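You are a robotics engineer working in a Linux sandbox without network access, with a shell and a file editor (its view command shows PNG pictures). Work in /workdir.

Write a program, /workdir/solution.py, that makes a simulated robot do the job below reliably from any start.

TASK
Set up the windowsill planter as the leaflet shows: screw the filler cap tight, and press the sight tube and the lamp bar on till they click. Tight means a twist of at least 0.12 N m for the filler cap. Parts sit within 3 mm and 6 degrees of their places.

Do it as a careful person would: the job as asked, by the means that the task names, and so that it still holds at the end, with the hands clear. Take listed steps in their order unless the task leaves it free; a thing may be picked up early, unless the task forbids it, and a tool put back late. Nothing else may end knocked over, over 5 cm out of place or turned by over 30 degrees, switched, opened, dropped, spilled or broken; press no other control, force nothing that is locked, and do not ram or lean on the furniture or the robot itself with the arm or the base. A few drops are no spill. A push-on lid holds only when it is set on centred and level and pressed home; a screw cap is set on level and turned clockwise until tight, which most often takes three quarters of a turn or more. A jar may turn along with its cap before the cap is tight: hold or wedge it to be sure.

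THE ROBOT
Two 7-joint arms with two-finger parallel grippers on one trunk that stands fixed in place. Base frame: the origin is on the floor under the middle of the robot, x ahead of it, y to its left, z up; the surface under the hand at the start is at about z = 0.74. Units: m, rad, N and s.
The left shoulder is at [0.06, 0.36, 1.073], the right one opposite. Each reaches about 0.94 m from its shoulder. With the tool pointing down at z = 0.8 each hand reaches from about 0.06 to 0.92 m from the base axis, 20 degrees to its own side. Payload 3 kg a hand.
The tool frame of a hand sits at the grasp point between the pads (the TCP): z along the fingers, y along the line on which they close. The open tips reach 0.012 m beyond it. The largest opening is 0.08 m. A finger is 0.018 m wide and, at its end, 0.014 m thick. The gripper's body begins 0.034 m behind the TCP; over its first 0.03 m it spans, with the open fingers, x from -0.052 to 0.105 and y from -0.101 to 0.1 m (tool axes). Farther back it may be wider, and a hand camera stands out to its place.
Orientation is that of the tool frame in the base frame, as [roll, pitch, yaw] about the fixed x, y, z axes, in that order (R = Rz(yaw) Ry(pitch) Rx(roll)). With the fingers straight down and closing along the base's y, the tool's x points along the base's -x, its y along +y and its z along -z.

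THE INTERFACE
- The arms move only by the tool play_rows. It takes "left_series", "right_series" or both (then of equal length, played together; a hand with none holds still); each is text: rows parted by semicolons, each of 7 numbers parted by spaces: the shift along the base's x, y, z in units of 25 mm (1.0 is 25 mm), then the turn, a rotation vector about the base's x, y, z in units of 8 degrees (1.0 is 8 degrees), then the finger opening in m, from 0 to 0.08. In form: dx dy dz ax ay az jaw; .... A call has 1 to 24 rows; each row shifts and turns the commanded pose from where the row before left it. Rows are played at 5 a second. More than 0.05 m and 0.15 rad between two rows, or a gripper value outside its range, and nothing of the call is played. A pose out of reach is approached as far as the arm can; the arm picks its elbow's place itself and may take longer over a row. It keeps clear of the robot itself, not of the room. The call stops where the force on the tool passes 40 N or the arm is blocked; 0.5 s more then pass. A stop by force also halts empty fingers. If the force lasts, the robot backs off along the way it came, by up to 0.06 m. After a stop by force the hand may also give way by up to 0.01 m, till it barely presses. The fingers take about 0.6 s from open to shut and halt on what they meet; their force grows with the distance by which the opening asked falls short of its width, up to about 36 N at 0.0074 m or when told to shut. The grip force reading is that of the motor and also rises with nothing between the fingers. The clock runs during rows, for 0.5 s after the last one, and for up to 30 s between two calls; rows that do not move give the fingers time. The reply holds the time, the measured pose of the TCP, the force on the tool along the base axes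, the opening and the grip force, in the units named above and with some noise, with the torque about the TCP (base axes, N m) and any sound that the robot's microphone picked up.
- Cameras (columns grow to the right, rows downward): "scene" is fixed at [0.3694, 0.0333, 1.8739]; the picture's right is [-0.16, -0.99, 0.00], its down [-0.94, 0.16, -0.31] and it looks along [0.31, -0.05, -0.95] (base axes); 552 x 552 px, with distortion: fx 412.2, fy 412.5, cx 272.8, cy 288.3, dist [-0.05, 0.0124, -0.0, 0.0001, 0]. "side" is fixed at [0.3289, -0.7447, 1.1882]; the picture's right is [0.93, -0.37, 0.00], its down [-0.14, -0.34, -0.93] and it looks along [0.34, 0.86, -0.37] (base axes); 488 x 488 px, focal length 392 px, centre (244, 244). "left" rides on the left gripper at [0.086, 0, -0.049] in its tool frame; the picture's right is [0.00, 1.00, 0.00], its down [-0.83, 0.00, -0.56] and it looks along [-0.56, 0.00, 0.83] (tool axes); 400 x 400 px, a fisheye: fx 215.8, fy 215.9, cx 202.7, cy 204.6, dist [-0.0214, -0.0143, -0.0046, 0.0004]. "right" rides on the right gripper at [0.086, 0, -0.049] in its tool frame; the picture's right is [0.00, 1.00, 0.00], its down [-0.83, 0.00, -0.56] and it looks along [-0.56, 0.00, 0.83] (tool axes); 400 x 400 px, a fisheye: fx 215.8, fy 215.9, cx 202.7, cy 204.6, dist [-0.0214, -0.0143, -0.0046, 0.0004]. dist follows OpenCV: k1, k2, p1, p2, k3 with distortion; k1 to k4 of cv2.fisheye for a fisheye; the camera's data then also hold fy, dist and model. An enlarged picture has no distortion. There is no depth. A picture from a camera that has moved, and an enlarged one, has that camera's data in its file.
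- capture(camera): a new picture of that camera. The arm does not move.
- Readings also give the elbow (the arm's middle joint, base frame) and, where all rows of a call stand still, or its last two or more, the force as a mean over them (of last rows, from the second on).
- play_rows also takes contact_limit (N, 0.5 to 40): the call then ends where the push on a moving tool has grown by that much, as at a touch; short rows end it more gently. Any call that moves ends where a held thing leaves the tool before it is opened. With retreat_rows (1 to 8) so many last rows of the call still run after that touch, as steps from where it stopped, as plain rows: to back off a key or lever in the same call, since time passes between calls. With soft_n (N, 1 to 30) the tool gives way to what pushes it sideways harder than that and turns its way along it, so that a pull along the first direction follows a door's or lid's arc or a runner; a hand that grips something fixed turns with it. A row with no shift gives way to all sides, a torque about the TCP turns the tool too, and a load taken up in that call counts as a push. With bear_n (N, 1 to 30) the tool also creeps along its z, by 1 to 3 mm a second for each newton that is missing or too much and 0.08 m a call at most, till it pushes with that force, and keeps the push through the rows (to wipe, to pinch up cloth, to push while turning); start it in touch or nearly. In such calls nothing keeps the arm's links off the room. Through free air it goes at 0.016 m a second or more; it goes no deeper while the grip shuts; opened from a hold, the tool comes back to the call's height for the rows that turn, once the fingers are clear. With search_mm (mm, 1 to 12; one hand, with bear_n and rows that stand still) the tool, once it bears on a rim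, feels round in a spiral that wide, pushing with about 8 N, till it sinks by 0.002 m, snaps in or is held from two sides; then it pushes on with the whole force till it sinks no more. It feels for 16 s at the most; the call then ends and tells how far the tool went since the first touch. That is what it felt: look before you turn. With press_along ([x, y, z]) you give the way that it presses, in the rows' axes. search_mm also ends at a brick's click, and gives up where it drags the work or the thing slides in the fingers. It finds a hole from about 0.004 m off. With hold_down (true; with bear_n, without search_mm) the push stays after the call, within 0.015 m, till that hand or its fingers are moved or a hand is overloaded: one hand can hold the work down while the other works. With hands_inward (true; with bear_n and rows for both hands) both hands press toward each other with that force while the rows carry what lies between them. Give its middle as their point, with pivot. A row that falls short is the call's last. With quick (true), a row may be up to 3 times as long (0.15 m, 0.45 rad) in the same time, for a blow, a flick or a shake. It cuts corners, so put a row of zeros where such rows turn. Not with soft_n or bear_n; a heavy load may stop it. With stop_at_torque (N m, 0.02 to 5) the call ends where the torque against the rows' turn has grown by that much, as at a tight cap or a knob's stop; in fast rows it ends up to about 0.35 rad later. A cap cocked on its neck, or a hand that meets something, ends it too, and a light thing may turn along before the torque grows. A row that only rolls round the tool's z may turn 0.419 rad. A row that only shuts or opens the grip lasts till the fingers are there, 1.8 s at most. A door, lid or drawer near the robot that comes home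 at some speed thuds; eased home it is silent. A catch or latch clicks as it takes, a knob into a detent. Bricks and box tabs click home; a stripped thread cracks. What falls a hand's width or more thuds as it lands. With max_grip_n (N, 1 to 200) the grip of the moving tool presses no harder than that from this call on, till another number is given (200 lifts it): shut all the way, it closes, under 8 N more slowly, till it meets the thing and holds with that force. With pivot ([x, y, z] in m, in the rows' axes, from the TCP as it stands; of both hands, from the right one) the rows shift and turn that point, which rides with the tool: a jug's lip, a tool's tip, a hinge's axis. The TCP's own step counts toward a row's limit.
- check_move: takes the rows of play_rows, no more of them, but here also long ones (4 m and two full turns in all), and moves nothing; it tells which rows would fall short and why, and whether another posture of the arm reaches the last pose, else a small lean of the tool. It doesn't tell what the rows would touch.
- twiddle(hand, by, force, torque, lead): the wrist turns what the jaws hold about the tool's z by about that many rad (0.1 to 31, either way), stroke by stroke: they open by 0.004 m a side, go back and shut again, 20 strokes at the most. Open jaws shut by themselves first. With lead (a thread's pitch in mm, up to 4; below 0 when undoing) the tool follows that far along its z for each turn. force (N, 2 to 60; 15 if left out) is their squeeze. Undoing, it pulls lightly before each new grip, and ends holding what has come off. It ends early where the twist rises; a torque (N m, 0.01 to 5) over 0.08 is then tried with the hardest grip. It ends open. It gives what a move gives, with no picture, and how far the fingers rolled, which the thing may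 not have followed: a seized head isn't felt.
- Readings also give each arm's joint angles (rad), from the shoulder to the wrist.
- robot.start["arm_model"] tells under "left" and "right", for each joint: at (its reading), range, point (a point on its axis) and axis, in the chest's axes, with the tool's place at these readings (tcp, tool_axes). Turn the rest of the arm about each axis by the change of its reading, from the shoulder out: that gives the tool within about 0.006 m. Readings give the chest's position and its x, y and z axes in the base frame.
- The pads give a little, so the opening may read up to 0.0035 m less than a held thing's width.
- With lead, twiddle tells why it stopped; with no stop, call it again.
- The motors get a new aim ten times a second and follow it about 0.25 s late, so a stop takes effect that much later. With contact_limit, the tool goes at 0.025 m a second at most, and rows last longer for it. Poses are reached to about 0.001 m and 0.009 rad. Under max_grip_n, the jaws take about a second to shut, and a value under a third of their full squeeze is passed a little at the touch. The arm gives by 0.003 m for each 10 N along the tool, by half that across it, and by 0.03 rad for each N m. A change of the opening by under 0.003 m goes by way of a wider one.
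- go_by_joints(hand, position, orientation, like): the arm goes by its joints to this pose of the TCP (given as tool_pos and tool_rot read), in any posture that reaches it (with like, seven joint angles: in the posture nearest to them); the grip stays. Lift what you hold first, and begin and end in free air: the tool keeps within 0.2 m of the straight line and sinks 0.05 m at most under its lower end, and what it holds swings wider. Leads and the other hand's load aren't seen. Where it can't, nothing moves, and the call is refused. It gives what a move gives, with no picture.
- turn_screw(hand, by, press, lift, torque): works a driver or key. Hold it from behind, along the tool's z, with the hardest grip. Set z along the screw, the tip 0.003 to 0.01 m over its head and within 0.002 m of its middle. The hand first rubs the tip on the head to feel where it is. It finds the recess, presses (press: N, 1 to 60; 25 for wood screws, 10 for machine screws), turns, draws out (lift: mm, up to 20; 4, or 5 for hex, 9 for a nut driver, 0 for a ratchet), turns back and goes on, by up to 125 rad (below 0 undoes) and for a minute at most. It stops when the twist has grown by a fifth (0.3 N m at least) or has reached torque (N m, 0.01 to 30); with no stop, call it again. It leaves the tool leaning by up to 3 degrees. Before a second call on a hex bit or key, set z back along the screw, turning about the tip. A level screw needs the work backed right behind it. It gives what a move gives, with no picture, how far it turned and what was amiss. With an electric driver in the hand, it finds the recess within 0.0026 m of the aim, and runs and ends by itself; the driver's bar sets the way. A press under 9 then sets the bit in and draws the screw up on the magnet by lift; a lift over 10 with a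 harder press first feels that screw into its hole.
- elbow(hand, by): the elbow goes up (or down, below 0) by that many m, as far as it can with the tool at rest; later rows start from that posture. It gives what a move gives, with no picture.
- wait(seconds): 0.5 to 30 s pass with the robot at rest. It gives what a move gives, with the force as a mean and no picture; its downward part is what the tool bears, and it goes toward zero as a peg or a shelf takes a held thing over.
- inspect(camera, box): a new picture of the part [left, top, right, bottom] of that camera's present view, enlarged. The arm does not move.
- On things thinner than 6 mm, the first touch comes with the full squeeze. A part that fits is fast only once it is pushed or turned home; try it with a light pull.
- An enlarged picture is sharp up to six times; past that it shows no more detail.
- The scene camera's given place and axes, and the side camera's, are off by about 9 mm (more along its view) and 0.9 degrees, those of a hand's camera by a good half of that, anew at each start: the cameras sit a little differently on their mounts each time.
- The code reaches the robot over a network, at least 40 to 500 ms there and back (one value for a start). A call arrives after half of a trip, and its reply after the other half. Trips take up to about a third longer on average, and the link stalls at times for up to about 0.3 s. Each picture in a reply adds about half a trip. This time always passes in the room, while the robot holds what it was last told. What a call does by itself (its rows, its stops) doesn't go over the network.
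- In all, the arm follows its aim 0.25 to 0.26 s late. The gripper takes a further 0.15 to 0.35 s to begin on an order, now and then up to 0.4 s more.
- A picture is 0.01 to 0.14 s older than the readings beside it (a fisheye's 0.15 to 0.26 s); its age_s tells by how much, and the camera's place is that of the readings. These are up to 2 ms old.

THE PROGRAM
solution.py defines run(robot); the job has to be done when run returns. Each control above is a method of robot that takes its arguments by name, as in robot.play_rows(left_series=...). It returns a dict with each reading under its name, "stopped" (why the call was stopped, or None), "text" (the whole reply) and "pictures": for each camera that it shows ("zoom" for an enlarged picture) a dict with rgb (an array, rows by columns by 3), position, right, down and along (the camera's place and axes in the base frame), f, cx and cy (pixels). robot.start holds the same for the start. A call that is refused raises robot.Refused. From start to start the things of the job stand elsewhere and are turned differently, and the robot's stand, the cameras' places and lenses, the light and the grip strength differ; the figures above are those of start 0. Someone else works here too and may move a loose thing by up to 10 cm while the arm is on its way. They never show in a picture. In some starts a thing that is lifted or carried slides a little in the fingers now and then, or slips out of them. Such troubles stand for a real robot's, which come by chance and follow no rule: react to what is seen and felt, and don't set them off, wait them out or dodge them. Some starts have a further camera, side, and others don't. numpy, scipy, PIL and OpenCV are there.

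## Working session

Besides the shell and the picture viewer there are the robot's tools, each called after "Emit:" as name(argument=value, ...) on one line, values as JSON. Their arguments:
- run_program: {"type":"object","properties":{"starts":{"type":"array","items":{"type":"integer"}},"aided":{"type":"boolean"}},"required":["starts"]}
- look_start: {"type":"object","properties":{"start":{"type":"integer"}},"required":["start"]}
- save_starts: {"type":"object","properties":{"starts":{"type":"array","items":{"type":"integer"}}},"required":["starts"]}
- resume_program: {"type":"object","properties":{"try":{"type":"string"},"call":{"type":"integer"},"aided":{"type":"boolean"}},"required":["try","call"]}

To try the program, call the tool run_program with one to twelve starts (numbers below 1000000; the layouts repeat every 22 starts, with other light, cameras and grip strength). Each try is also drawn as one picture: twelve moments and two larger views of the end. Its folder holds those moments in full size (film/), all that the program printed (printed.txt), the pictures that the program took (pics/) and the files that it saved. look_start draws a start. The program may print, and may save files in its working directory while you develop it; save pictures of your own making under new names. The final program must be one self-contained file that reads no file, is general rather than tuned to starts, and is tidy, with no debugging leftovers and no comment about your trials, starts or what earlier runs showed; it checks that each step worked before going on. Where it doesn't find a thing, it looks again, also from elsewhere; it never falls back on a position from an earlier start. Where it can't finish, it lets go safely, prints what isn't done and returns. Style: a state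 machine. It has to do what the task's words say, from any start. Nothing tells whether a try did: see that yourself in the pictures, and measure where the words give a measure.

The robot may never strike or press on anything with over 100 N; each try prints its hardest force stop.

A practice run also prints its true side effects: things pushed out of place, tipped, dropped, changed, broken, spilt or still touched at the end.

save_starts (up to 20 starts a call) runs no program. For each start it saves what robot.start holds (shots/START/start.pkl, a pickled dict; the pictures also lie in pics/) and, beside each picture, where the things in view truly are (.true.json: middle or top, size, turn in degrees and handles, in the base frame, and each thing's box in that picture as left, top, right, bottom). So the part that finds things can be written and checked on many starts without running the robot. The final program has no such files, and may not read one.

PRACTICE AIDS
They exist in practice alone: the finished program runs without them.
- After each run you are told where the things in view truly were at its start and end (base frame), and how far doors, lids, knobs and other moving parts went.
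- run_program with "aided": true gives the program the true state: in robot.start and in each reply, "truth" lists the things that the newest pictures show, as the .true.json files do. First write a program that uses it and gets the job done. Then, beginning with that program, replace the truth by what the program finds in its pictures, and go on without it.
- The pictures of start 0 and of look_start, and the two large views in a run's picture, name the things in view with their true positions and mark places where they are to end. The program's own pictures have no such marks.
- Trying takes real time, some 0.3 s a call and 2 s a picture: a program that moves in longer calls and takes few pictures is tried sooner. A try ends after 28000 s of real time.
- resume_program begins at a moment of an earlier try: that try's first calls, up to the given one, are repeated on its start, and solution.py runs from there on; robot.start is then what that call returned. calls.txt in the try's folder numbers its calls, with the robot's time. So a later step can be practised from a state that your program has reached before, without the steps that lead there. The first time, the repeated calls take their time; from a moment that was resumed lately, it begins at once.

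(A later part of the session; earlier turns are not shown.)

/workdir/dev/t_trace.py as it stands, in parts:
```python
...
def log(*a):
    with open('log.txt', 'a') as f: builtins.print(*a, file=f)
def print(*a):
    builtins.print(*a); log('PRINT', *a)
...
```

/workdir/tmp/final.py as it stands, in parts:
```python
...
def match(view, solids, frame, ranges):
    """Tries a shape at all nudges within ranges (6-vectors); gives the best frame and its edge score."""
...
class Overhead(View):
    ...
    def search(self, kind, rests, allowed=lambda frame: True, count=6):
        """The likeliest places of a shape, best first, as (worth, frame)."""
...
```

```bash
cd /workdir; cd runs; for s in 55; do cut -c1-170 024_start$s/log.txt | grep -v "found"; done | head -220
```

```text
survey t=0 #0 cpu 0 float
calibrate t=8 #9 cpu 8 float
  mount right [ 1.9  1.7 -4.   0.3 -8.4  4.6] drift [-6.4  1.2  0. ] err [1.3 0.1 0.5] tilt 0.0/0 yaw -0.1
calibrate t=56 #23 cpu 14 float
  mount left [  8.   -1.   17.5  -3.9   5.7 -14.2] drift [-6.4  1.2  0. ] err [-0.1 -0.5  0.5] tilt 0.0/0 yaw 0.1
calibrate t=106 #39 cpu 20 float
  mount left [  8.   -1.   17.5  -3.9   5.7 -14.2] drift [-6.4  1.2  0. ] err [-0.1 -0.5  0.5] tilt 0.0/0 yaw 0.1
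choose t=106 #39 cpu 20 float
  plan float left worth 3.15 at 0.817,0.201 h -0.17 lean -0.00 -> h -1.57 open 25 
   fit refresh      pot      #[42] sup 1.00 n[114] moved [-3.6 -2.1  1. ] err [ 0.1 -0.  -0.8] tilt 0.0/0
   fit refresh      float    #[42] sup 0.95 n[135] moved [-2.2  0.6 -3.9] err [ 1.4 -0.8 -2. ] tilt 0.0/0
   fit refresh      cap      #[42] sup 0.90 n[59] moved [-2.4  2.1 -6. ] err [ 3.7  2.3 -4. ] tilt 0.0/0
   fit refresh      seedling #[42] sup 1.00 n[82] moved [-2.5 -1.  -3.7] err [ 1.5 -1.6 -1.7] tilt 0.0/0
  plan float left worth 3.15 at 0.814,0.201 h -0.17 lean -0.00 -> h -1.57 open 25 
pick t=121 #42 cpu 21 float
   fit pick         float    #[44, 42] sup 0.98 n[246, 136] moved [-0.5  0.1  1.1] err [ 0.9 -0.6 -0.9] tilt 0.0/0
  width 11.4
align t=145 #57 cpu 21 float
   fit measure_tank tank     #[59] sup 0.92 n[126] moved [0.3 0.3 0.2] err [ 0.2 -0.2  0.7] tilt 0.0/0 yaw 0.1
   fit see_held     float    #[61] sup 0.99 n[174] moved [ 0.2 -0.3  0.7] err [-0.3 -1.3 -0.2] tilt 1.6/1
   fit measure_tank tank     #[59, 61] sup 0.82 n[126, 119] moved [ 0.1 -0.1 -0. ] err [ 0.4 -0.3  0.5] tilt 0.0/0 yaw 0.1
     #68 the force on the tool changed by as much as was asked; the commanded p   F [-0.1  0.1  0.4] z0.8112
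  sink short -0.1 try 0 off [-0.4 -0.6] F [-0.1  0.1  0.4]
   fit see_seated   float    #[71] sup 0.85 n[263] moved [-0.6  0.8  0.5] err [0.5 0.4 0.4] tilt 0.0/0
choose t=174 #71 cpu 22 deck
  plan deck left worth 3.14 at 0.722,0.465 h 0.00 lean -0.00 -> h -1.57 open 26 
   fit refresh      deck     #[73] sup 0.92 n[168] moved [-4.6 -2.4  1.1] err [-0.  -0.2 -0.9] tilt 0.0/0 yaw 0.1
   fit refresh      pot      #[73] sup 0.95 n[74] moved [ 2.1 -1.7 -3. ] err [ 2.1 -1.7 -3.8] tilt 0.0/0
  plan deck left worth 3.14 at 0.717,0.463 h 0.00 lean -0.00 -> h -1.57 open 26 
pick t=180 #73 cpu 23 deck
   fit pick         deck     #[75, 73] sup 0.87 n[111, 168] moved [0.  0.  0.1] err [ 0.  -0.2 -0.8] tilt 0.0/0 yaw 0.1
  width 11.7
align t=202 #86 cpu 23 deck
   fit measure_tank tank     #[89] sup 0.80 n[127] moved [-1.1  0.2  0.6] err [-0.7 -0.1  1.1] tilt 0.0/0 yaw 0.1
   fit see_held     deck     #[91] sup 0.98 n[72] moved [ 0.9 -0.4  0.2] err [-0.5 -0.2 -0.6] tilt 0.1/0 yaw -0.5
   fit measure_tank tank     #[89, 91] sup 0.80 n[127, 7] moved [-0.   0.   0.6] err [-0.7 -0.1  1.1] tilt 0.0/0 yaw 0.1
     #97 the force on the tool changed by as much as was asked; the commanded p   F [0.1 1.2 0.1] z0.8178
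  sink short -1.3 try 0 off [ 1.6 -1.2] F [0.1 1.2 0.1]
   fit see_seated   deck     #[100] sup 0.94 n[108] moved [ 1.8 -0.8 -1.2] err [-0.7  0.1 -0.6] tilt 0.5/0 yaw 0.2
choose t=231 #100 cpu 24 cap
  plan cap left worth 1.64 at 0.909,0.333 h -3.14 lean 0.50 -> h -1.92 open 49 
   fit refresh      pot      #[102] sup 1.00 n[117] moved [-3.8  2.2  1.5] err [-1.6  0.6 -2.3] tilt 0.0/0
   fit refresh      cap      #[102] sup 0.87 n[111] moved [-4.7 -2.   0.7] err [-0.9  0.3 -3.3] tilt 0.0/0
  plan cap left worth 0.89 at 0.904,0.331 h -3.14 lean 0.50 -> h -1.92 open 42 
pick t=239 #102 cpu 28 cap
   fit pick         cap      #[104, 102] sup 0.91 n[266, 113] moved [ 0.6 -0.1  2. ] err [-0.3  0.3 -1.3] tilt 0.0/0
  width 35.0
align t=267 #117 cpu 28 cap
   fit measure_tank tank     #[120] sup 0.82 n[80] moved [ 1.6 -0.8 -1.2] err [ 0.9 -0.9 -0.7] tilt 0.0/0 yaw 0.2
   fit see_held     cap      #[122] sup 1.00 n[193] moved [0.4 0.2 0.4] err [-0.3 -0.4 -0.5] tilt 1.5/0
   fit measure_tank tank     #[120, 122] sup 0.83 n[81, 1] moved [-0.  -0.  -1.2] err [ 0.9 -0.9 -0.7] tilt 0.0/0 yaw 0.2
     #128 the force on the tool changed by as much as was asked; the commanded p   F [ 0.3 -0.1  0.1] z0.8311
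  sink short 0.2 try 0 off [ 0.8 -1.6] F [ 0.3 -0.1  0.1]
   fit see_seated   cap      #[131] sup 1.00 n[266] moved [ 0.5 -0.2  1.2] err [-0.3 -0.2 -0.3] tilt 0.3/0
tighten t=293 #131 cpu 29 tube
   fit measure_tank tank     #[134] sup 0.87 n[85] moved [ 0.2 -0.3 -1. ] err [-0.9  0.9 -0.5] tilt 0.0/0 yaw -0.3
     #214 the torque grew by the amount asked; the commanded pose is now the mea   F [ 0.8 -0.2 -0.6] z0.8215
  snug True by 0.035 F [-0.9  0.2 14.9] Mz 0.22 z 0.8214
   fit see_seated   cap      #[231] sup 1.00 n[266] moved [ 0.1 -0.2  1.1] err [-0.4  0.5  0.1] tilt 0.1/0
   fit measure_tank tank     #[233] sup 0.97 n[110] moved [ 6.8 -0.6 -1.8] err [ 0.9  0.7 -1.3] tilt 0.0/0 yaw 0.0
choose t=529 #233 cpu 32 tube
  plan tube left worth 3.19 at 0.573,0.100 h -0.35 lean -0.00 -> h -0.21 open 44 
   fit refresh      pot      #[235] sup 0.97 n[120] moved [-4.  -3.8 -3. ] err [ 0.4  0.2 -0.7] tilt 0.0/0
   fit refresh      seedling #[235] sup 1.00 n[80] moved [-0.6 -3.8 -3.7] err [ 1.  -2.1 -1.7] tilt 0.0/0
   fit refresh      tube     #[235] sup 0.90 n[110] moved [-2.4 -2.5 -1.9] err [0.  0.3 0.1] tilt 0.0/0
  plan tube left worth 3.19 at 0.571,0.097 h -0.35 lean -0.00 -> h -0.21 open 44 
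pick t=533 #235 cpu 33 tube
   fit pick         tube     #[237, 235] sup 0.98 n[264, 109] moved [ 0.8 -0.2 -0.9] err [ 0.8  0.1 -0.8] tilt 0.0/0
  width 29.1
align t=558 #250 cpu 33 tube
   fit measure_tank tank     #[252] sup 0.95 n[95] moved [ 0.3 -0.2 -1.7] err [ 1.3  0.5 -1.2] tilt 0.0/0 yaw 0.2
   fit see_held     tube     #[254] sup 0.93 n[167] moved [-1.1 -0.1  1.2] err [ 0.2 -0.4  0.5] tilt 0.8/1
   fit measure_tank tank     #[252, 254] sup 0.90 n[95, 37] moved [-0.   0.1 -1.5] err [ 1.2  0.6 -1. ] tilt 0.0/0 yaw 0.2
     #260 the force on the tool changed by as much as was asked; the commanded p snap  F [ 0.9  0.6 -1.6] z0.8455
     #261 the force on the tool changed by as much as was asked; the commanded p   F [ 0.9  0.5 -1. ] z0.8452
  sink short 1.9 try 0 off [0.5 0.3] F [ 0.9  0.5 -1. ]
   fit see_seated   tube     #[273] sup 1.00 n[264] moved [0.7 0.9 0.9] err [-0.4  0.1 -0.6] tilt 0.4/0
choose t=595 #273 cpu 35 pot
  plan pot left worth 3.14 at 0.763,0.330 h 0.00 lean -0.00 -> h -0.38 open 60 
   fit refresh      pot      #[275] sup 1.00 n[132] moved [ 1.6 -0.8  1.3] err [-0.  -0.2 -1. ] tilt 0.0/0
  plan pot left worth 3.14 at 0.765,0.329 h 0.00 lean -0.00 -> h -0.38 open 60 
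pick t=600 #275 cpu 36 pot
   fit pick         pot      #[277, 275] sup 1.00 n[148, 133] moved [-0.2 -0.1  0.6] err [-0.2 -0.3 -0.4] tilt 0.0/0
  width 46.0
align t=626 #290 cpu 36 pot
   fit measure_tank tank     #[292] sup 0.96 n[97] moved [ 0.4  1.  -0.9] err [ 0.6  0.5 -0.4] tilt 0.0/0 yaw -0.0
   fit see_held     pot      #[294] sup 0.98 n[132] moved [ 0.   0.  -6.9] err [-0.3  0.3 -0.6] tilt 0.5/0
   fit measure_tank tank     #[292, 294] sup 0.98 n[97, 24] moved [-0.1 -0.1 -0.8] err [ 0.4  0.4 -0.3] tilt 0.0/0 yaw 0.0
     #300 the force on the tool changed by as much as was asked; the commanded p   F [ 0.3  0.8 -0.1] z0.8249
  sink short 0.3 try 0 off [0.4 0.4] F [ 0.3  0.8 -0.1]
   fit see_seated   pot      #[303] sup 1.00 n[266] moved [ 0.  -0.1  0.5] err [ 0.3 -0.  -0.1] tilt 0.2/0
choose t=652 #303 cpu 37 pot
  plan pot left worth 2.95 at 0.563,0.219 h -0.35 lean 0.17 -> h -1.61 open 60 
   fit refresh      pot      #[305] sup 1.00 n[131] moved [ 0.1 -0.2 -0.2] err [ 0.5  0.  -0.9] tilt 0.0/0
   fit refresh      pot      #[305] sup 0.94 n[96] moved [-5.9 -5.4 -2.6] err [ 0.9 -0.4 -0.4] tilt 0.0/0
  plan pot left worth 2.95 at 0.564,0.219 h -0.35 lean 0.17 -> h -1.61 open 60 
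pick t=656 #305 cpu 39 pot
   fit pick         pot      #[307, 305] sup 0.99 n[144, 131] moved [-0.1  0.2  0.1] err [ 0.4  0.2 -0.8] tilt 0.0/0
  width 46.0
align t=678 #317 cpu 39 pot
   fit measure_tank tank     #[319] sup 0.96 n[54] moved [ 0.1  0.1 -0.8] err [ 0.5  0.5 -0.3] tilt 0.0/0 yaw -0.0
   fit see_held     pot      #[321] sup 0.99 n[121] moved [ 0.5 -0.5 -2.4] err [ 0.5 -0.3 -0.7] tilt 0.2/1
   fit measure_tank tank     #[319, 321] sup 0.94 n[54, 26] moved [ 0.1 -0.  -1. ] err [ 0.7  0.5 -0.5] tilt 0.0/0 yaw 0.1
     #327 the force on the tool changed by as much as was asked; the commanded p   F [-0.4 -0.6 -1.1] z0.8220
  sink short 0.5 try 0 off [-0.3  0.2] F [-0.4 -0.6 -1.1]
   fit see_seated   pot      #[330] sup 0.61 n[266] moved [-0.   1.3 -1.6] err [ 0.8  0.5 -2.4] tilt 0.1/0
choose t=704 #330 cpu 40 pot
  plan pot left worth 3.17 at 0.443,0.296 h -0.17 lean -0.00 -> h -1.26 open 60 
   fit refresh      pot      #[332] sup 1.00 n[130] moved [-0.4  0.4 -0.5] err [ 0.5  0.  -0.9] tilt 0.0/0
  plan pot left worth 3.17 at 0.442,0.296 h -0.17 lean -0.00 -> h -1.26 open 60 
pick t=710 #332 cpu 41 pot
   fit pick         pot      #[334, 332] sup 0.99 n[149, 130] moved [-0.2  0.1  0.6] err [ 0.3  0.1 -0.3] tilt 0.0/0
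  width 46.0
align t=735 #347 cpu 42 pot
   fit measure_tank tank     #[349] sup 0.91 n[45] moved [-0.1 -0.3 -1. ] err [ 0.6  0.2 -0.5] tilt 0.0/0 yaw -0.1
   fit see_held     pot      #[351] sup 1.00 n[123] moved [ 0.3  0.6 -0.1] err [ 0.  -0.1 -0.4] tilt 0.3/0
   fit measure_tank tank     #[349, 351] sup 0.93 n[45, 16] moved [ 0.  -0.1 -1. ] err [ 0.6  0.1 -0.5] tilt 0.0/0 yaw -0.1
     #357 the force on the tool changed by as much as was asked; the commanded p   F [-0.6 -0.5  0. ] z0.8186
  sink short 0.5 try 0 off [-0.1  0.4] F [-0.6 -0.5  0. ]
   fit see_seated   pot      #[360] sup 0.82 n[266] moved [ 0.8  0.8 -1.9] err [ 0.7 -0.8 -2.6] tilt 1.3/0
choose t=761 #360 cpu 43 seedling
  plan seedling left worth 3.20 at 0.552,-0.067 h -0.70 lean -0.00 -> h -0.39 open 44 
   fit refresh      seedling #[362] sup 0.93 n[96] moved [-0.5  1.2 -0.1] err [ 0.6 -0.9 -1.8] tilt 0.0/0
  plan seedling left worth 3.20 at 0.552,-0.066 h -0.70 lean -0.00 -> h -0.39 open 44 
pick t=765 #362 cpu 44 seedling
   fit pick         seedling #[364, 362] sup 0.95 n[265, 97] moved [-0.3  0.6  1.7] err [ 0.2 -0.3 -0.1] tilt 0.0/0
  width 30.0
align t=790 #377 cpu 44 seedling
   fit measure_tank tank     #[379] sup 0.99 n[70] moved [ 0.4  0.3 -1.3] err [ 0.9  0.5 -0.8] tilt 0.0/0 yaw -0.0
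   fit see_held     seedling #[381] sup 0.96 n[166] moved [-0.3  0.3  0.4] err [0.2 0.  0.2] tilt 0.0/0
   fit measure_tank tank     #[379, 381] sup 0.96 n[71, 26] moved [-0.1 -0.2 -1.1] err [ 0.8  0.3 -0.6] tilt 0.0/0 yaw -0.0
     #387 the force on the tool changed by as much as was asked; the commanded p   F [ 0.  -0.7  0.3] z0.8284
  sink short 1.4 try 0 off [-0.4  1.1] F [ 0.  -0.7  0.3]
   fit see_seated   seedling #[390] sup 0.94 n[266] moved [-0.1  0.9  1.6] err [0.1 0.  0.5] tilt 0.8/0
choose t=815 #390 cpu 45 seedling
  plan seedling left worth 2.50 at 0.851,0.093 h -3.49 lean 0.33 -> h -0.91 open 44 
   fit refresh      dome     #[393] sup 0.76 n[175] moved [-2.6  0.1 -4. ] err [-1.  -1.5 -1.8] tilt 0.0/0
   fit refresh      seedling #[393] sup 0.98 n[92] moved [-1.6  1.6  0.3] err [-0.2  0.  -1.4] tilt 0.0/0
  plan seedling left worth 2.54 at 0.850,0.095 h -3.49 lean 0.33 -> h -0.91 open 44 
pick t=824 #393 cpu 46 seedling
   fit pick         seedling #[395, 393] sup 0.92 n[264, 93] moved [-0.  -0.2  1.3] err [-0.2 -0.2 -0.1] tilt 0.0/0
  width 29.6
align t=850 #408 cpu 47 seedling
   fit measure_tank tank     #[411] sup 0.95 n[42] moved [ 0.2  0.1 -1.8] err [ 1.   0.4 -1.3] tilt 0.0/0 yaw 0.1
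   fit see_held     seedling #[413] sup 0.97 n[181] moved [-0.9  1.4  1.8] err [ 0.4 -0.2 -0.5] tilt 2.3/2
   fit measure_tank tank     #[411, 413] sup 0.95 n[42, 18] moved [-0.1 -0.  -1.6] err [ 0.9  0.4 -1.1] tilt 0.0/0 yaw 0.0
     #419 the force on the tool changed by as much as was asked; the commanded p   F [0.  0.3 0.6] z0.8305
     #420 the force on the tool changed by as much as was asked; the commanded p   F [-0.4  0.4  0.7] z0.8304
  sink short 1.8 try 0 off [-1.   0.3] F [-0.4  0.4  0.7]
   fit see_seated   seedling #[423] sup 0.83 n[266] moved [-1.1  0.5  1.5] err [-0.  -0.3 -0.2] tilt 0.3/0
choose t=880 #423 cpu 48 seedling
  plan seedling right worth 3.03 at 0.571,-0.315 h 0.17 lean -0.00 -> h 0.84 open 44 
   fit refresh      bar      #[426] sup 0.96 n[200] moved [-0.7  9.   2.2] err [ 0.6  0.2 -0. ] tilt 0.0/0 yaw 0.1
   fit refresh      dome     #[426] sup 0.00 n[0] moved [0. 0. 0.] err [ 0.4 -3.6 -1.8] tilt 0.0/0
   fit refresh      seedling #[426] sup 0.93 n[86] moved [0.7 2.3 1.6] err [ 1.3  0.5 -0.4] tilt 0.0/0
  plan seedling right worth 3.18 at 0.571,-0.313 h 0.17 lean -0.00 -> h 0.84 open 44 
pick t=892 #426 cpu 49 seedling
   fit pick         seedling #[428, 426] sup 0.88 n[265, 87] moved [0.1 0.3 0.4] err [1.4 0.8 0.1] tilt 0.0/0
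  width 29.4
align t=917 #441 cpu 49 seedling
   fit measure_tank tank     #[443] sup 0.68 n[63] moved [ 1.1  1.1 -1.5] err [ 2.1  1.5 -1. ] tilt 0.0/0 yaw -0.2
   fit see_held     seedling #[445] sup 0.97 n[199] moved [ 0.2 -0.3 -0.3] err [ 0.6  0.4 -0.6] tilt 0.3/0
   fit measure_tank tank     #[443, 445] sup 0.67 n[62, 22] moved [-0.1 -0.  -1.5] err [ 2.   1.5 -1. ] tilt 0.0/0 yaw -0.2
     #451 the force on the tool changed by as much as was asked; the commanded p   F [-0.3  0.4  1.5] z0.8291
  sink short 1.2 try 0 off [ 0.5 -0.4] F [-0.3  0.4  1.5]
   fit see_seated   seedling #[454] sup 0.89 n[265] moved [ 0.4 -1.   1.5] err [0.4 0.1 0.1] tilt 0.5/0
choose t=944 #454 cpu 50 dome
  plan dome right worth 2.90 at 0.823,-0.051 h 0.35 lean -0.25 -> h 0.66 open 28 
   fit refresh      dome     #[456] sup 0.80 n[156] moved [2.6 2.5 0.6] err [ 1.6  1.1 -1.2] tilt 0.0/0
   fit refresh      dome     #[456] sup 0.87 n[185] moved [1.2 4.3 0.7] err [ 1.6  0.7 -1. ] tilt 0.0/0
   fit refresh      dome     #[456] sup 0.90 n[162] moved [0.1 5.1 1.3] err [ 1.2  0.7 -0.4] tilt 0.0/0
  plan dome right worth 2.83 at 0.826,-0.049 h 0.35 lean -0.25 -> h 0.66 open 28 
pick t=948 #456 cpu 52 dome
   fit pick         dome     #[458, 456] sup 0.91 n[250, 154] moved [-0.7 -0.2  1.4] err [1.  0.8 0.2] tilt 0.0/0
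  width 14.3
align t=974 #471 cpu 52 dome
   fit measure_tank tank     #[473] sup 0.91 n[68] moved [ 0.1 -0.8 -1.6] err [ 2.2  0.7 -1.1] tilt 0.0/0 yaw -0.0
   fit see_held     dome     #[475] sup 0.99 n[174] moved [ 0.4 -0.6 -0.6] err [1.2 0.8 0.1] tilt 0.9/0
   fit measure_tank tank     #[473, 475] sup 0.90 n[68, 23] moved [-0.1  0.1 -1.6] err [ 2.1  0.8 -1.1] tilt 0.0/0 yaw 0.0
     #478 the force on the tool changed by as much as was asked; the commanded p   F [-0.1  0.6 -0.1] z0.8728
  sink short 1.3 try 0 off [ 1.8 -0.9] F [-0.1  0.6 -0.1]
   fit see_seated   dome     #[481] sup 0.99 n[250] moved [ 1.1 -0.7  2. ] err [0.8 0.5 0.7] tilt 0.7/0
choose t=995 #481 cpu 53 dome
  plan dome right worth 2.94 at 0.722,-0.188 h 0.35 lean -0.25 -> h 0.66 open 28 
   fit refresh      bar      #[483] sup 0.77 n[223] moved [ 0.4 -0.7 -0.6] err [ 1.  -0.4 -0.6] tilt 0.0/0 yaw -0.1
   fit refresh      dome     #[483] sup 0.91 n[185] moved [-0.8 -0.4  0.8] err [ 0.7  0.3 -0.3] tilt 0.0/0
   fit refresh      dome     #[483] sup 0.78 n[125] moved [-1.4 -0.8  1.1] err [-0.2 -0.1  0.7] tilt 0.0/0
   fit refresh      post     #[483] sup 0.13 n[166] moved [-24.3  -4.3  -0.1] err [-21.2 -58.4  -1.6] tilt 0.0/0 yaw 0.5
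  plan dome right worth 2.94 at 0.721,-0.189 h 0.35 lean -0.25 -> h 0.66 open 28 
pick t=1000 #483 cpu 55 dome
   fit pick         dome     #[485, 483] sup 0.93 n[249, 185] moved [0.1 0.1 0.4] err [0.8 0.4 0.1] tilt 0.0/0
  width 14.0
align t=1026 #497 cpu 56 dome
   fit measure_tank tank     #[499] sup 0.92 n[59] moved [ 0.1  0.3 -1.6] err [ 2.1  1.1 -1.1] tilt 0.0/0 yaw 0.1
   fit see_held     dome     #[501] sup 0.98 n[173] moved [1.  0.6 0.1] err [ 0.8  1.1 -0.2] tilt 1.0/0
   fit measure_tank tank     #[499, 501] sup 0.83 n[58, 20] moved [-0.   0.3 -1.4] err [ 2.1  1.4 -0.9] tilt 0.0/0 yaw -0.0
     #504 the force on the tool changed by as much as was asked; the commanded p   F [-0.3  0.   0.1] z0.8733
  sink short 1.5 try 0 off [0.3 1.1] F [-0.3  0.   0.1]
   fit see_seated   dome     #[507] sup 0.98 n[255] moved [-0.   0.3  1.8] err [1.2 0.2 0.7] tilt 0.5/0
choose t=1047 #507 cpu 57 dome
  plan dome right worth 3.13 at 0.814,-0.164 h 0.35 lean -0.00 -> h 0.49 open 28 
   fit refresh      bar      #[509] sup 0.70 n[186] moved [0.1 0.  0.1] err [ 1.1 -0.4 -0.5] tilt 0.0/0 yaw -0.1
   fit refresh      dome     #[509] sup 0.89 n[180] moved [ 1.1  0.3 -0.8] err [ 0.9  0.2 -0.1] tilt 0.0/0
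   fit refresh      post     #[509] sup 0.50 n[156] moved [10. 17. -0.] err [ 13.  -36.1  -2.5] tilt 0.0/1 yaw -0.0
  plan dome right worth 3.10 at 0.815,-0.164 h 0.35 lean -0.00 -> h 0.49 open 28 
pick t=1052 #509 cpu 58 dome
   fit pick         dome     #[511, 509] sup 0.91 n[265, 181] moved [0.1 0.4 0.6] err [0.9 0.6 0.5] tilt 0.0/0
  width 13.7
align t=1076 #523 cpu 58 dome
   fit measure_tank tank     #[525] sup 0.98 n[66] moved [-0.3 -0.7 -1. ] err [ 1.8  0.7 -0.5] tilt 0.0/0 yaw 0.0
   fit see_held     dome     #[527] sup 1.00 n[161] moved [ 0.4  0.2 -0.3] err [ 0.7  0.7 -0.3] tilt 0.7/0
   fit measure_tank tank     #[525, 527] sup 0.99 n[66, 20] moved [ 0.  0. -1.] err [ 1.8  0.7 -0.5] tilt 0.0/0 yaw 0.0
     #531 the force on the tool changed by as much as was asked; the commanded p   F [-0.1  0.   0.9] z0.8719
  sink short 0.9 try 0 off [-1.9 -1.1] F [-0.1  0.   0.9]
   fit see_seated   dome     #[534] sup 0.99 n[264] moved [-1.6 -0.8  1.4] err [1.5 0.4 0.7] tilt 0.5/0
choose t=1099 #534 cpu 60 post
  plan post right worth 2.68 at 0.840,-0.324 h -0.00 lean -0.50 -> h -0.03 open 29 
   fit refresh      bar      #[536] sup 0.99 n[235] moved [-0.2  0.4 -0.2] err [ 0.8 -0.  -0.8] tilt 0.0/0 yaw -0.0
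   fit refresh      post     #[536] sup 0.19 n[167] moved [ -2.5 -20.8   0.4] err [  0.5 -74.9  -1.1] tilt 0.0/0 yaw -4.6
  EXC Trouble('the post is not where it was') ['approach:1352', 'refresh:1198']
```

```bash
cd /workdir; cat > tmp/odd.py <<'E'
import sys, re, glob
# prints the unusual lines of run logs
for d in sys.argv[1:]:
    print('==', d); last=None; seen={}
    for l in open(d+'/log.txt'):
        l=l.rstrip(); show=False
        m=re.match(r'(\w+) t=(\d+) #(\d+)',l)
        if m: last=m.group(0)
        if l.startswith('   fit'):
            sup=float(re.search(r'sup ([\d.]+)',l).group(1)); e=re.search(r'err \[([^\]]*)\]',l)
            e=[float(x) for x in e.group(1).split()] if e else [0,0,0]
            big=max(abs(e[0]),abs(e[1]))
            if 'refresh' in l: show = False
            else: show = sup<0.62 or big>2.6 or abs(e[2])>3.5
        elif 'EXC' in l or 'WATCHDOG' in l or 'REACH' in l or 'ASIDE' in l or 'DRAG' in l or 'END' in l or 'thud' in l or 'left the' in l or 'passed its' in l: show=True
        elif 'sink short' in l: show=float(l.split()[2])>3
        elif 'snug' in l: show='False' in l
        elif l.startswith('PRINT') and 'Setback' not in l: show=True
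        if show:
            key=re.sub(r'[-\d.]+','',l)[:45].replace(' ',''); seen[key]=seen.get(key,0)+1
            if seen[key]<=2: print('[%s]'%last, re.sub(r'\s+',' ',l)[:175])
E
cd runs; python3 ../tmp/odd.py 024_start{44,48,49,51,53,55}
```

```text
== 024_start44
[choose t=807 #489]  plan post right worth 2.75 at 0.848,-0.229 h 3.26 lean 0.17 -> h -0.00 open 29 ASIDE 0.66,-0.50
[choose t=807 #489]  plan post right worth 2.90 at 0.835,-0.219 h 3.15 lean 0.17 -> h -0.00 open 29 ASIDE 0.66,-0.50
[set_aside t=852 #508]  sink short 5.1 try 0 off [-0.3 0.2] F [0.2 0. 2. ]
[align t=901 #537]  fit measure_tank tank #[539] sup 1.00 n[32] moved [-0.7 3.3 -0.9] err [ 0.2 2.9 -0.4] tilt 0.0/0 yaw 0.3
[align t=901 #537]  fit measure_tank tank #[539, 541] sup 0.94 n[32, 31] moved [ 0.1 0.2 -0.8] err [ 0.3 3.1 -0.3] tilt 0.0/0 yaw 0.3
[choose t=923 #550]  EXC Trouble('the post is not where it was') ['approach:1352', 'refresh:1198']
[choose t=935 #561]  EXC Trouble('the post is not where it was') ['approach:1352', 'refresh:1198']
[choose t=1018 #627]  EXC Trouble('no post is to be seen') ['choose:1335']
[choose t=1077 #680]  EXC Trouble('no post is to be seen') ['choose:1335']
[finish t=1086 #689] PRINT Not done: post, bar
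[finish t=1086 #689] END t=1086 calls 690 cpu 152
== 024_start48
[align t=134 #54]  fit measure_tank tank #[56] sup 0.87 n[80] moved [ 0. 0.1 -0.1] err [-18.5 -16.4 0.4] tilt 0.0/0 yaw 0.4
[align t=134 #54]  fit measure_tank tank #[56, 58] sup 0.89 n[80, 45] moved [ 0.1 -0.1 -0.1] err [-18.5 -16.5 0.4] tilt 0.0/0 yaw 0.5
[align t=192 #85]  fit measure_tank tank #[88] sup 0.00 n[8] moved [0. 0. 0.] err [-18.5 -16.5 0.5] tilt 0.0/0 yaw 0.5
[align t=192 #85]  EXC Trouble('the tank is not where it was') ['align:1404', 'measure_tank:1187']
[align t=261 #115]  EXC Trouble('the tank is not where it was') ['align:1404', 'measure_tank:1187']
[align t=479 #209]  fit measure_tank tank #[212, 214] sup 0.79 n[70, 4] moved [ 0.1 0. -0.8] err [-16.9 -15.5 -0.3] tilt 0.0/0 yaw -0.2
[choose t=506 #223]  EXC Trouble('no hand can get at the cap') ['choose:1342']
[choose t=524 #232]  EXC Trouble('no hand can get at the cap') ['choose:1342']
[finish t=716 #304] PRINT Not done: cap, tube, pot, pot, pot, seedling, seedling, seedling, dome, dome, dome, post, bar
[finish t=716 #304] END t=716 calls 305 cpu 229
== 024_start49
[align t=123 #57]  fit measure_tank tank #[59] sup 0.87 n[76] moved [ 0.8 -0.3 -0.3] err [ 19.5 -16.6 0.2] tilt 0.0/0 yaw 0.6
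[align t=123 #57]  fit measure_tank tank #[59, 61] sup 0.88 n[76, 44] moved [-0.1 -0.1 -0.2] err [ 19.4 -16.7 0.3] tilt 0.0/0 yaw 0.6
[align t=170 #88]  fit measure_tank tank #[91] sup 0.74 n[131] moved [-1.4 1.3 -0.5] err [ 18.1 -15.3 -0. ] tilt 0.0/0 yaw 1.0
[align t=170 #88]  fit measure_tank tank #[91, 93] sup 0.73 n[131, 7] moved [-0. -0. -0.5] err [ 18.1 -15.3 0. ] tilt 0.0/0 yaw 1.0
[pick t=766 #444]  fit pick dome #[446, 444] sup 0.40 n[265, 184] moved [-0.2 0. 0.4] err [65.5 34.9 -1. ] tilt 0.0/0
[pick t=766 #444]  EXC Trouble('the dome is not where it was') ['pick:1367']
[choose t=914 #542]  EXC Trouble('the post is not where it was') ['approach:1352', 'refresh:1198']
[align t=952 #567] PRINT the post is not seen at its seat
[align t=999 #597]  EXC Trouble('the tank is not where it was') ['align:1404', 'measure_tank:1187']
[align t=1053 #627]  EXC Trouble('the tank is not where it was') ['align:1404', 'measure_tank:1187']
[finish t=1607 #948] PRINT Not done: bar
[finish t=1607 #948] END t=1612 calls 950 cpu 133
== 024_start51
[align t=144 #54]  fit measure_tank tank #[56] sup 0.77 n[106] moved [ 0.3 0.3 -0. ] err [20.2 13.8 0.5] tilt 0.0/0 yaw -0.5
[align t=144 #54]  fit measure_tank tank #[56, 58] sup 0.62 n[106, 126] moved [ 0.2 0.2 -0.3] err [20.5 14. 0.2] tilt 0.0/0 yaw -0.5
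[align t=198 #81]  #82 the held thing left the tool; the commanded pose is now the measured o F [-0.8 0.2 0.3] z0.8160
[align t=198 #81]  EXC Trouble('stopped in row 1 (left hand): the held thing left the tool; the commanded pose is now the measured one') ['align:1402', 'travel:1283', 'move:782']
[align t=198 #81] PRINT Setback: stopped in row 1 (left hand): the held thing left the tool; the commanded pose is now the measured one
[align t=252 #108]  fit measure_tank tank #[111] sup 0.84 n[135] moved [-3.2 -3.7 3.3] err [17.2 11.5 3.8] tilt 0.0/0 yaw -0.4
[align t=252 #108]  fit measure_tank tank #[111, 113] sup 0.84 n[135, 4] moved [0. 0.1 3.2] err [17.3 11.6 3.7] tilt 0.0/0 yaw -0.4
[align t=252 #108]  sink short 11.2 try 0 off [ 0.1 -0.4] F [-0.3 -0.7 -2.1]
[pick t=820 #377]  fit pick seedling #[379, 377] sup 0.74 n[264, 86] moved [1.7 3.6 2. ] err [2.6 0.2 5.2] tilt 0.0/0
[pick t=820 #377]  EXC Trouble('the seedling is not between the pads') ['pick:1374', 'feel_part:1289']
[pick t=874 #402]  fit pick seedling #[404, 402] sup 0.94 n[264, 87] moved [-0.8 0. 2.1] err [ 0.2 -3.2 5.3] tilt 0.0/0
[align t=897 #414]  fit see_held seedling #[418] sup 0.70 n[209] moved [ 3. -2.3 0. ] err [ 1.8 -0.8 4.7] tilt 3.9/0
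[align t=897 #414]  fit see_seated seedling #[426] sup 0.89 n[265] moved [-1.4 -0.8 2.1] err [ 1.8 -3.3 5.2] tilt 0.7/0
[align t=952 #442]  EXC Trouble('the seedling is not between the pads') ['align:1405', 'travel:1285', 'feel_part:1289']
[finish t=1002 #457] PRINT Not done: seedling, seedling, dome, dome, dome, post, bar
[finish t=1002 #457] END t=1007 calls 459 cpu 63
== 024_start53
[align t=546 #315]  fit see_seated pot #[328] sup 0.59 n[266] moved [ 1. -0.8 -3.5] err [ 0.3 -0.3 -4.1] tilt 0.6/0
[choose t=697 #412]  plan dome right worth 3.03 at 0.778,-0.184 h 0.70 lean -0.00 -> h 0.70 open 28 ASIDE 0.41,-0.00
[choose t=697 #412]  plan dome right worth 3.18 at 0.775,-0.181 h 0.70 lean -0.00 -> h 0.70 open 28 ASIDE 0.41,-0.00
[pick t=716 #415]  fit pick dome #[417, 415] sup 0.41 n[264, 145] moved [ 0. -0. 0.] err [62.4 24.2 -2.1] tilt 0.0/0
[pick t=716 #415]  EXC Trouble('the dome is not where it was') ['pick:1367']
[align t=765 #443]  fit see_held seedling #[448] sup 0.63 n[180] moved [-5.9 6.1 6.6] err [-2.9 2.3 6.8] tilt 7.0/0
[align t=765 #443]  sink short 43.0 try 0 off [ 0.2 -0.4] F [0. 0.8 1.9]
[align t=787 #455]  fit see_held seedling #[459] sup 0.63 n[177] moved [-5.6 7. 6.6] err [-5.8 7.5 12.2] tilt 7.4/11
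[align t=787 #455]  #463 the force on the tool passed its limit at 41 N (the readings are from F [1.1 1.3 3.9] z0.8680
[align t=787 #455]  EXC Trouble('stopped in row 2 (right hand): the force on the tool passed its limit at 41 N (the readings are from after the stop); the commanded pose is now the measured one'
[align t=787 #455] PRINT Setback: stopped in row 2 (right hand): the force on the tool passed its limit at 41 N (the readings are from after the stop); the commanded pose is now the measured one
[choose t=1015 #591]  EXC Trouble('the post is not where it was') ['approach:1352', 'refresh:1198']
[align t=1095 #639]  fit measure_tank tank #[641] sup 0.00 n[0] moved [0. 0. 0.] err [-0.2 -0.8 0.5] tilt 0.0/0 yaw 0.2
[align t=1095 #639]  EXC Trouble('the tank is not where it was') ['align:1404', 'measure_tank:1187']
[align t=1146 #667]  fit measure_tank tank #[669] sup 0.00 n[0] moved [0. 0. 0.] err [ 0.6 -2. 0.5] tilt 0.0/0 yaw -0.0
[align t=1146 #667]  EXC Trouble('the tank is not where it was') ['align:1404', 'measure_tank:1187']
[finish t=1628 #936] PRINT Not done: bar
[finish t=1628 #936] END t=1634 calls 938 cpu 156
== 024_start55
[align t=678 #317]  fit see_seated pot #[330] sup 0.61 n[266] moved [-0. 1.3 -1.6] err [ 0.8 0.5 -2.4] tilt 0.1/0
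[choose t=1099 #534]  EXC Trouble('the post is not where it was') ['approach:1352', 'refresh:1198']
[finish t=1248 #607] PRINT The planter is set up.
[finish t=1248 #607] END t=1257 calls 610 cpu 73
```

```bash
cd /workdir/runs; python3 ../tmp/odd.py 024_start{58,59,60,61,64,65}
```

```text
== 024_start58
[choose t=195 #98]  plan deck left worth 2.89 at 0.744,0.035 h -1.57 lean -0.00 -> h -1.57 open 26 DRAG 0.73,0.03
[choose t=195 #98]  plan deck left worth 2.89 at 0.744,0.035 h -1.57 lean -0.00 -> h -1.57 open 26 DRAG 0.73,0.03
[choose t=1906 #406] WATCHDOG ['_run_module_as_main', '_run_code', '<module>', 'run', 'run', 'state', 'choose', 'plan_step', 'plan_clearing', 'plan_relay', 'plan_move', 'holds', 'posture', '_late'
== 024_start59
[align t=760 #364]  fit measure_tank tank #[366] sup 0.99 n[70] moved [ 0.6 1. -0.8] err [ 0.3 2.8 -0.3] tilt 0.0/0 yaw -0.2
[align t=760 #364]  fit measure_tank tank #[366, 368] sup 0.99 n[71, 15] moved [-0. 0. -0.7] err [ 0.3 2.9 -0.2] tilt 0.0/0 yaw -0.2
[align t=812 #391]  fit measure_tank tank #[393] sup 0.93 n[57] moved [ 0.8 0.1 -1.2] err [ 1.1 3. -0.7] tilt 0.0/0 yaw -0.2
[align t=812 #391]  fit measure_tank tank #[393, 395] sup 0.88 n[57, 19] moved [ 0. 0.1 -1.3] err [ 1.1 3.1 -0.8] tilt 0.0/0 yaw -0.2
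[choose t=838 #404]  plan post right worth 3.08 at 0.810,-0.325 h -0.13 lean -0.00 -> h 0.00 open 29 ASIDE 0.41,-0.35
[choose t=838 #404]  plan post right worth 3.08 at 0.797,-0.320 h 0.08 lean -0.00 -> h 0.00 open 29 ASIDE 0.41,-0.35
[finish t=1233 #608] PRINT The planter is set up.
[finish t=1233 #608] END t=1239 calls 610 cpu 71
== 024_start60
[align t=141 #57]  fit measure_tank tank #[60] sup 0.82 n[81] moved [-0.4 -0.1 -2.1] err [-24. -0.9 -1.6] tilt 0.0/0 yaw -0.2
[align t=141 #57]  fit measure_tank tank #[60, 62] sup 0.88 n[78, 34] moved [-1.1 -0.8 1.7] err [-25.1 -1.8 2.2] tilt 0.0/0 yaw -0.2
[align t=201 #89]  fit measure_tank tank #[92] sup 0.81 n[69] moved [-0.1 1.3 -2.8] err [-25.1 -0.5 -2.3] tilt 0.0/0 yaw 0.0
[align t=201 #89]  fit measure_tank tank #[92, 94] sup 0.81 n[69, 0] moved [ 0. -0. -2.8] err [-25.1 -0.5 -2.3] tilt 0.0/0 yaw 0.0
[align t=201 #89]  sink short 5.0 try 0 off [ 0.8 -0.7] F [-1.8 0.2 0.6]
[align t=227 #102]  fit see_held deck #[106] sup 0.95 n[100] moved [-0.5 0.1 -0.7] err [-0.8 -3. 0.6] tilt 0.5/0 yaw -0.5
[align t=227 #102]  sink short 18.6 try 1 off [ 0.6 -1.2] F [-0.9 0.2 1.1]
[align t=248 #114]  fit see_seated deck #[128] sup 0.89 n[135] moved [ 2.4 -0. 2.1] err [-0.4 -3.2 0.4] tilt 0.3/0 yaw -0.2
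[pick t=278 #130]  fit pick cap #[132, 130] sup 0.24 n[266, 90] moved [ 0.1 -0.1 -0.3] err [ -9.3 -58.9 -1.6] tilt 0.0/0
[pick t=278 #130]  EXC Trouble('the cap is not where it was') ['pick:1367']
[align t=694 #349]  fit see_held pot #[353] sup 0.91 n[129] moved [ 0.6 -2.1 -1.5] err [ 3.1 -2.7 -0.4] tilt 1.3/1
[choose t=764 #386]  plan pot left worth 1.84 at 0.924,0.300 h 2.27 lean 0.88 -> h -0.52 open 60 ASIDE 0.41,0.15
[choose t=764 #386]  EXC Trouble('there is no place to look from') ['approach:1351', 'look_at:1294']
[choose t=775 #395]  plan pot left worth 1.88 at 0.924,0.302 h 2.44 lean 0.70 -> h -0.35 open 60 ASIDE 0.41,0.20
[choose t=775 #395]  EXC Trouble('there is no place to look from') ['approach:1351', 'look_at:1294']
[finish t=950 #494] PRINT Not done: pot, seedling, seedling, seedling, dome, dome, dome, post, bar
[finish t=950 #494] END t=950 calls 495 cpu 156
== 024_start61
[choose t=181 #97]  plan seedling left worth 2.77 at 0.847,0.142 h -2.79 lean 0.33 -> h -0.17 open 44 ASIDE 0.46,0.30
[choose t=181 #97]  plan seedling left worth 2.77 at 0.847,0.144 h -2.79 lean 0.33 -> h -0.17 open 44 ASIDE 0.46,0.30
[choose t=239 #128]  plan deck left worth 3.14 at 0.701,0.049 h -1.52 lean -0.00 -> h -1.52 open 26 DRAG 0.68,0.05
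[choose t=239 #128]  plan deck left worth 3.14 at 0.701,0.049 h -1.52 lean -0.00 -> h -1.52 open 26 DRAG 0.68,0.05
[choose t=1890 #454] WATCHDOG ['_run_module_as_main', '_run_code', '<module>', 'run', 'run', 'state', 'approach', 'look_at', 'look', 'call', 'call', '_answer', 'nap', '_late']
== 024_start64
[pick t=448 #233]  fit pick tube #[235, 233] sup 0.52 n[263, 97] moved [ 0.6 1.3 -2.5] err [-0.4 0.2 0. ] tilt 0.0/0
[pick t=448 #233]  EXC Trouble('the tube is not where it was') ['pick:1367']
[pick t=475 #247]  fit pick tube #[249, 247] sup 0.53 n[263, 97] moved [ 0.6 1.1 -2.2] err [-0.6 0.2 0. ] tilt 0.0/0
[pick t=475 #247]  EXC Trouble('the tube is not where it was') ['pick:1367']
[finish t=795 #415] PRINT Not done: tube, pot, pot, pot, seedling, seedling, seedling, dome, dome, dome, post, bar
[finish t=795 #415] END t=801 calls 417 cpu 137
== 024_start65
[align t=154 #83]  fit measure_tank tank #[86] sup 0.84 n[120] moved [-1. 3.2 -2.3] err [-1.6 3.2 -1.8] tilt 0.0/0 yaw -0.4
[align t=154 #83]  fit measure_tank tank #[86, 88] sup 0.84 n[120, 4] moved [-0. 0. -2.3] err [-1.6 3.3 -1.8] tilt 0.0/0 yaw -0.4
[pick t=429 #236]  fit pick tube #[238, 236] sup 0.24 n[264, 101] moved [ 0.1 -0.1 -0.2] err [-36.4 -45.1 0. ] tilt 0.0/0
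[pick t=429 #236]  EXC Trouble('the tube is not where it was') ['pick:1367']
[choose t=796 #477]  plan post right worth 3.08 at 0.778,-0.313 h -0.00 lean -0.00 -> h 0.00 open 29 ASIDE 0.41,-0.30
[choose t=796 #477]  plan post right worth 3.08 at 0.789,-0.319 h -0.03 lean -0.00 -> h 0.00 open 29 ASIDE 0.41,-0.30
[align t=858 #514]  fit measure_tank tank #[516] sup 0.89 n[35] moved [ 2.9 -0.8 -2.5] err [ 3.8 1. -2. ] tilt 0.0/0 yaw -0.5
[align t=858 #514]  fit measure_tank tank #[516, 518] sup 0.86 n[35, 14] moved [ 0. -0.1 -2.3] err [ 3.8 0.9 -1.8] tilt 0.0/0 yaw -0.4
[align t=940 #566]  EXC Trouble('the tank is not where it was') ['align:1404', 'measure_tank:1187']
[align t=993 #599]  EXC Trouble('the tank is not where it was') ['align:1404', 'measure_tank:1187']
[choose t=1116 #672]  EXC Trouble('the bar is not where it was') ['approach:1352', 'refresh:1198']
[choose t=1232 #746]  EXC Trouble('the bar is not where it was') ['approach:1352', 'refresh:1198']
[finish t=1442 #874] PRINT Not done: bar
[finish t=1442 #874] END t=1447 calls 876 cpu 145
```

```bash
cd /workdir; cat dev/a_head.py dev/b_shapes.py
```

```text
"""Sets up the windowsill planter in the order of its leaflet.

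Every part goes through the same states: find it, plan a grasp, pick it up, look at it in the
fingers, carry it, seat it and check it. Things are found by colour and then measured by fitting
their outlines to the pictures of the hand cameras, which are first calibrated on the tank.
"""
import copy
import functools
import itertools
from collections import Counter
from dataclasses import dataclass, field, replace

import cv2
import numpy as np

TABLE = 0.74
UP = np.array([0.0, 0.0, 1.0])
DOWN = np.diag([-1.0, 1.0, -1.0])
HANDS = ("left", "right")


class Trouble(Exception):
    """A step did not go as it should."""


# ---------------------------------------------------------------- geometry

def vec(*values):
    return np.array(values, float)


def unit(v):
    return v / (np.linalg.norm(v, axis=-1, keepdims=True) + 1e-12)


def norm(v):
    return float(np.linalg.norm(v))


def wrap(angle, period=2 * np.pi):
    return (angle + period / 2) % period - period / 2


def turn(rotvec):
    return cv2.Rodrigues(np.array(rotvec, float))[0]


def turn_of(rotation):
    """Rotation vector of a rotation by less than half a turn."""
    skew = vec(rotation[2, 1] - rotation[1, 2], rotation[0, 2] - rotation[2, 0],
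               rotation[1, 0] - rotation[0, 1]) / 2
    return unit(skew) * np.arctan2(norm(skew), (np.trace(rotation) - 1) / 2)


def about_z(angle):
    return turn((0, 0, angle))


@dataclass
class Frame:
    """A rigid placement: origin p and axes R."""
    p: np.ndarray
    R: np.ndarray = field(default_factory=lambda: np.eye(3))

    def __matmul__(self, other):
        return Frame(self.p + self.R @ other.p, self.R @ other.R)

    def out(self, points):
        return np.asarray(points) @ self.R.T + self.p

    def into(self, points):
        return (np.asarray(points) - self.p) @ self.R

    def inverse(self):
        return Frame(-self.R.T @ self.p, self.R.T)

    def moved(self, shift):
        return Frame(self.p + shift, self.R)

    def raised(self, height):
        return self.moved(height * UP)

    def nudged(self, step):
        """Shifted by step[:3] and turned by step[3:], both along its own axes."""
        return self @ Frame(step[:3], turn(step[3:]))

    @property
    def yaw(self):
        return float(np.arctan2(-self.R[0, 1], self.R[1, 1]))

    @property
    def tilt(self):
        return float(np.arccos(np.clip(self.R[2, 2], -1, 1)))


def freedoms(frame, pivot=None, x=0.0, y=0.0, z=0.0, roll=0.0, pitch=0.0, yaw=0.0):
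    """Shifts along and turns about a pivot's axes (by default the base's), each as a nudge of a frame."""
    pivot = frame.inverse() @ (pivot or Frame(frame.p))
    shifts = [(*size * axis, 0, 0, 0) for size, axis in zip((x, y, z), pivot.R.T) if size]
    turns = [(*np.cross(pivot.p, size * axis), *size * axis) for size, axis in zip((roll, pitch, yaw), pivot.R.T) if size]
    return np.array(shifts + turns)


def upright(x, y, z, yaw=0.0):
    return Frame(vec(x, y, z), about_z(yaw))


def tool_axes(yaw, lean=0.0):
    """Fingers down; a positive lean swings them toward the hand camera's side."""
    return about_z(yaw) @ turn((0, lean, 0)) @ DOWN



# ---------------------------------------------------------------- shapes (sizes given in mm)

class Solid:
    """A convex upright piece: a rounded oblong whose sides step in with the height.

    The profile lists (height, inset). A solid without a colour is only a line to be seen.
    """

    def __init__(self, colour, half, corner, profile, at=(0, 0)):
        self.colour = colour
        self.half, self.corner, self.at = vec(*half) / 1000, corner / 1000, vec(*at) / 1000
        self.profile = np.array(profile, float) / 1000
        self.low, self.high = self.profile[[0, -1], 0]
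        self.points = np.vstack([self.loop(z, inset) for z, inset in self.profile])

    def loop(self, z, inset):
        angle = (np.arange(40) + 0.5) * np.pi / 20
        way = np.column_stack([np.cos(angle), np.sin(angle)])
        corner = max(self.corner - inset, 0)
        flat = self.at + np.sign(way) * (self.half - inset - corner) + corner * way
        return np.column_stack([flat, np.full(len(flat), z)])

    def inset(self, z):
        return float(np.interp(z, *self.profile.T))

    def altered(self, floor=-1.0, lift=0.0):
        """The part of it that lies above a floor, lifted."""
        floor = max(floor, self.low)
        profile = np.array([(floor, self.inset(floor)), *self.profile[self.profile[:, 0] > floor]]) + (lift, 0)
        return Solid(self.colour, 1000 * self.half, 1000 * self.corner, 1000 * profile, 1000 * self.at)

    def skin(self):
        """Points spread over its sides and top."""
        gap = max(0.005, self.half.min() / 8)
        rings = [self.loop(z, self.inset(z)) for z in np.arange(self.high, self.low, -3 * gap)]
        rings += [self.loop(self.high, inset) for inset in np.arange(2 * gap, self.half.min(), 2 * gap)]
        points = []
        for ring in rings:
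            ring = np.vstack([ring, ring[:1]])
            along = np.cumsum([0, *np.linalg.norm(np.diff(ring, axis=0), axis=1)])
            points += [np.column_stack([np.interp(np.arange(0, along[-1], gap), along, axis) for axis in ring.T])]
        return np.vstack(points)

    def distance(self, points):
        """From each point; zero within."""
        x, y = (np.maximum(np.abs(points[:, i] - self.at[i]) - self.half[i] + self.corner, 0) for i in (0, 1))
        height = np.maximum(self.low - points[:, 2], points[:, 2] - self.high)
        return np.hypot(np.maximum(np.hypot(x, y) - self.corner, 0), np.maximum(height, 0))


def turned(colour, *profile, at=(0, 0)):
    """A round piece from its (height, radius) pairs."""
    widest = max(radius for _, radius in profile)
    return Solid(colour, (widest, widest), widest, [(z, widest - radius) for z, radius in profile], at)


def block(colour, half, low, high, at=(0, 0), corner=0.5):
    return Solid(colour, half, corner, [(low, 0), (high, 0)], at)


WELL, NECK, SOCKET, FIN, LAMP_BLOCK = (-124, -7.5), (124, -7.5), (0, 72), (0, 34), (0, 43.2)
HOLES = ((-70, -7.5), (0, -7.5), (70, -7.5))

SHAPES = {
    "tank": [Solid("white", (150, 58), 7, [(0, 2), (2, 0), (60, 0), (61, 0.7)]),
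             block("white", (11.3, 11.3), 0, 54, SOCKET),
             block(None, (147, 55), 61, 61, corner=4)],
    "float": [turned("white", (0, 11.4), (2.4, 13.8), (20.6, 13.8), (21.6, 12.8)),
              turned("red", (22, 5.85), (78.2, 5.85), (79.8, 4.3))],
    "deck": [block("green", (149.8, 57.9), 7, 10.7, corner=8),
             block("green", (30, 6), 10.7, 24, FIN, corner=3),
             turned("green", (10.7, 12), (19, 12), at=WELL),
             turned("green", (10.7, 13), (21, 13), at=NECK),
             *[turned("hole", (z, 21.3), at=hole) for hole in HOLES for z in (6.7, 10.7)]],
    "cap": [turned("orange", (0, 17.4), (15, 17.4), (16, 16.4))],
    "tube": [turned("clear", (0, 15.1), (49, 15.1), (50, 14.3))],
    "pot": [turned("dark", (0, 16.8), (32.6, 20.6)), turned("dark", (32.6, 23.35), (41.2, 23.35), (42.5, 22))],
    "seedling": [turned("dark", (0, 12.2), (1, 13), (46.8, 15.5))],
    "dome": [turned("clear", (0, 27.55), (38, 27.55), (47, 25.3), (52.4, 16)),
             turned("leaf", (52.4, 7.35), (62.5, 7.35), (64.5, 5.4))],
    "post": [block("metal", (7.9, 7.9), 0, 190.5), block("dark", (4.8, 4.8), 190.5, 203)],
    "bar": [block("white", (110, 17.8), 2, 10.2, (0, -36.4), corner=10.5),
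            block("white", (9, 26), 1, 11.3, (0, 7)),
            block("white", (11, 11), 0.3, 17.5, LAMP_BLOCK)],
    "leaflet": [block("white", (210, 44), -1, 0, (0, 44)), block(None, (300, 100), -1, -1, (0, 180))],
    "yellow tray": [block("yellow", (168, 130), 0, 10, corner=12)],
    "blue tray": [block("blue", (168, 130), 0, 10, corner=12)],
}


def walls(length, width, height):
    return [block("wall", half, 0, height, (side * x, side * y)) for side in (-1, 1)
            for half, x, y in (((length, 1.5), 0, width - 1.5), ((1.5, width), length - 1.5, 0))]


# What the hand has to keep clear of, where that differs from what is seen.
BULK = {**{kind: [solid for solid in solids if solid.colour not in (None, "hole")] for kind, solids in SHAPES.items()},
        "tank": walls(150, 58, 61) + SHAPES["tank"][1:2],
        "seedling": SHAPES["seedling"] + [turned("leaf", (47, 16), (68, 16))],
        "leaflet": [block("white", (210, 149), -120, 0, (0, 149))],
        "wall": [block("white", (700, 200), 0, 400, (0, 200))],
        "yellow tray": walls(168, 130, 11), "blue tray": walls(168, 130, 11)}
SKIN = {kind: np.vstack([solid.skin() for solid in solids]) for kind, solids in BULK.items()}

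# The gripper's blocks stand in a frame whose z points back from the TCP, x away from the camera.
BACKWARD = Frame(np.zeros(3), DOWN)
HAND_BODY = [block("hand", (24, 102), 34, 112, corner=10), block("hand", (14, 17), 42, 82, (38, 0))]
HAND_CAMERA = block("hand", (41, 21), 41, 95, (-64, 0))


@functools.cache
def finger_blocks(opening):
    """The fingers at an opening in mm."""
    return [solid for side in (-1, 1) for solid in (
        block("hand", (9, 7), -12.3, 9, (0, side * (opening / 2 + 7))),
        block("hand", (10.5, 10), 9, 34, (0, side * (opening / 2 + 17.5))))]
```

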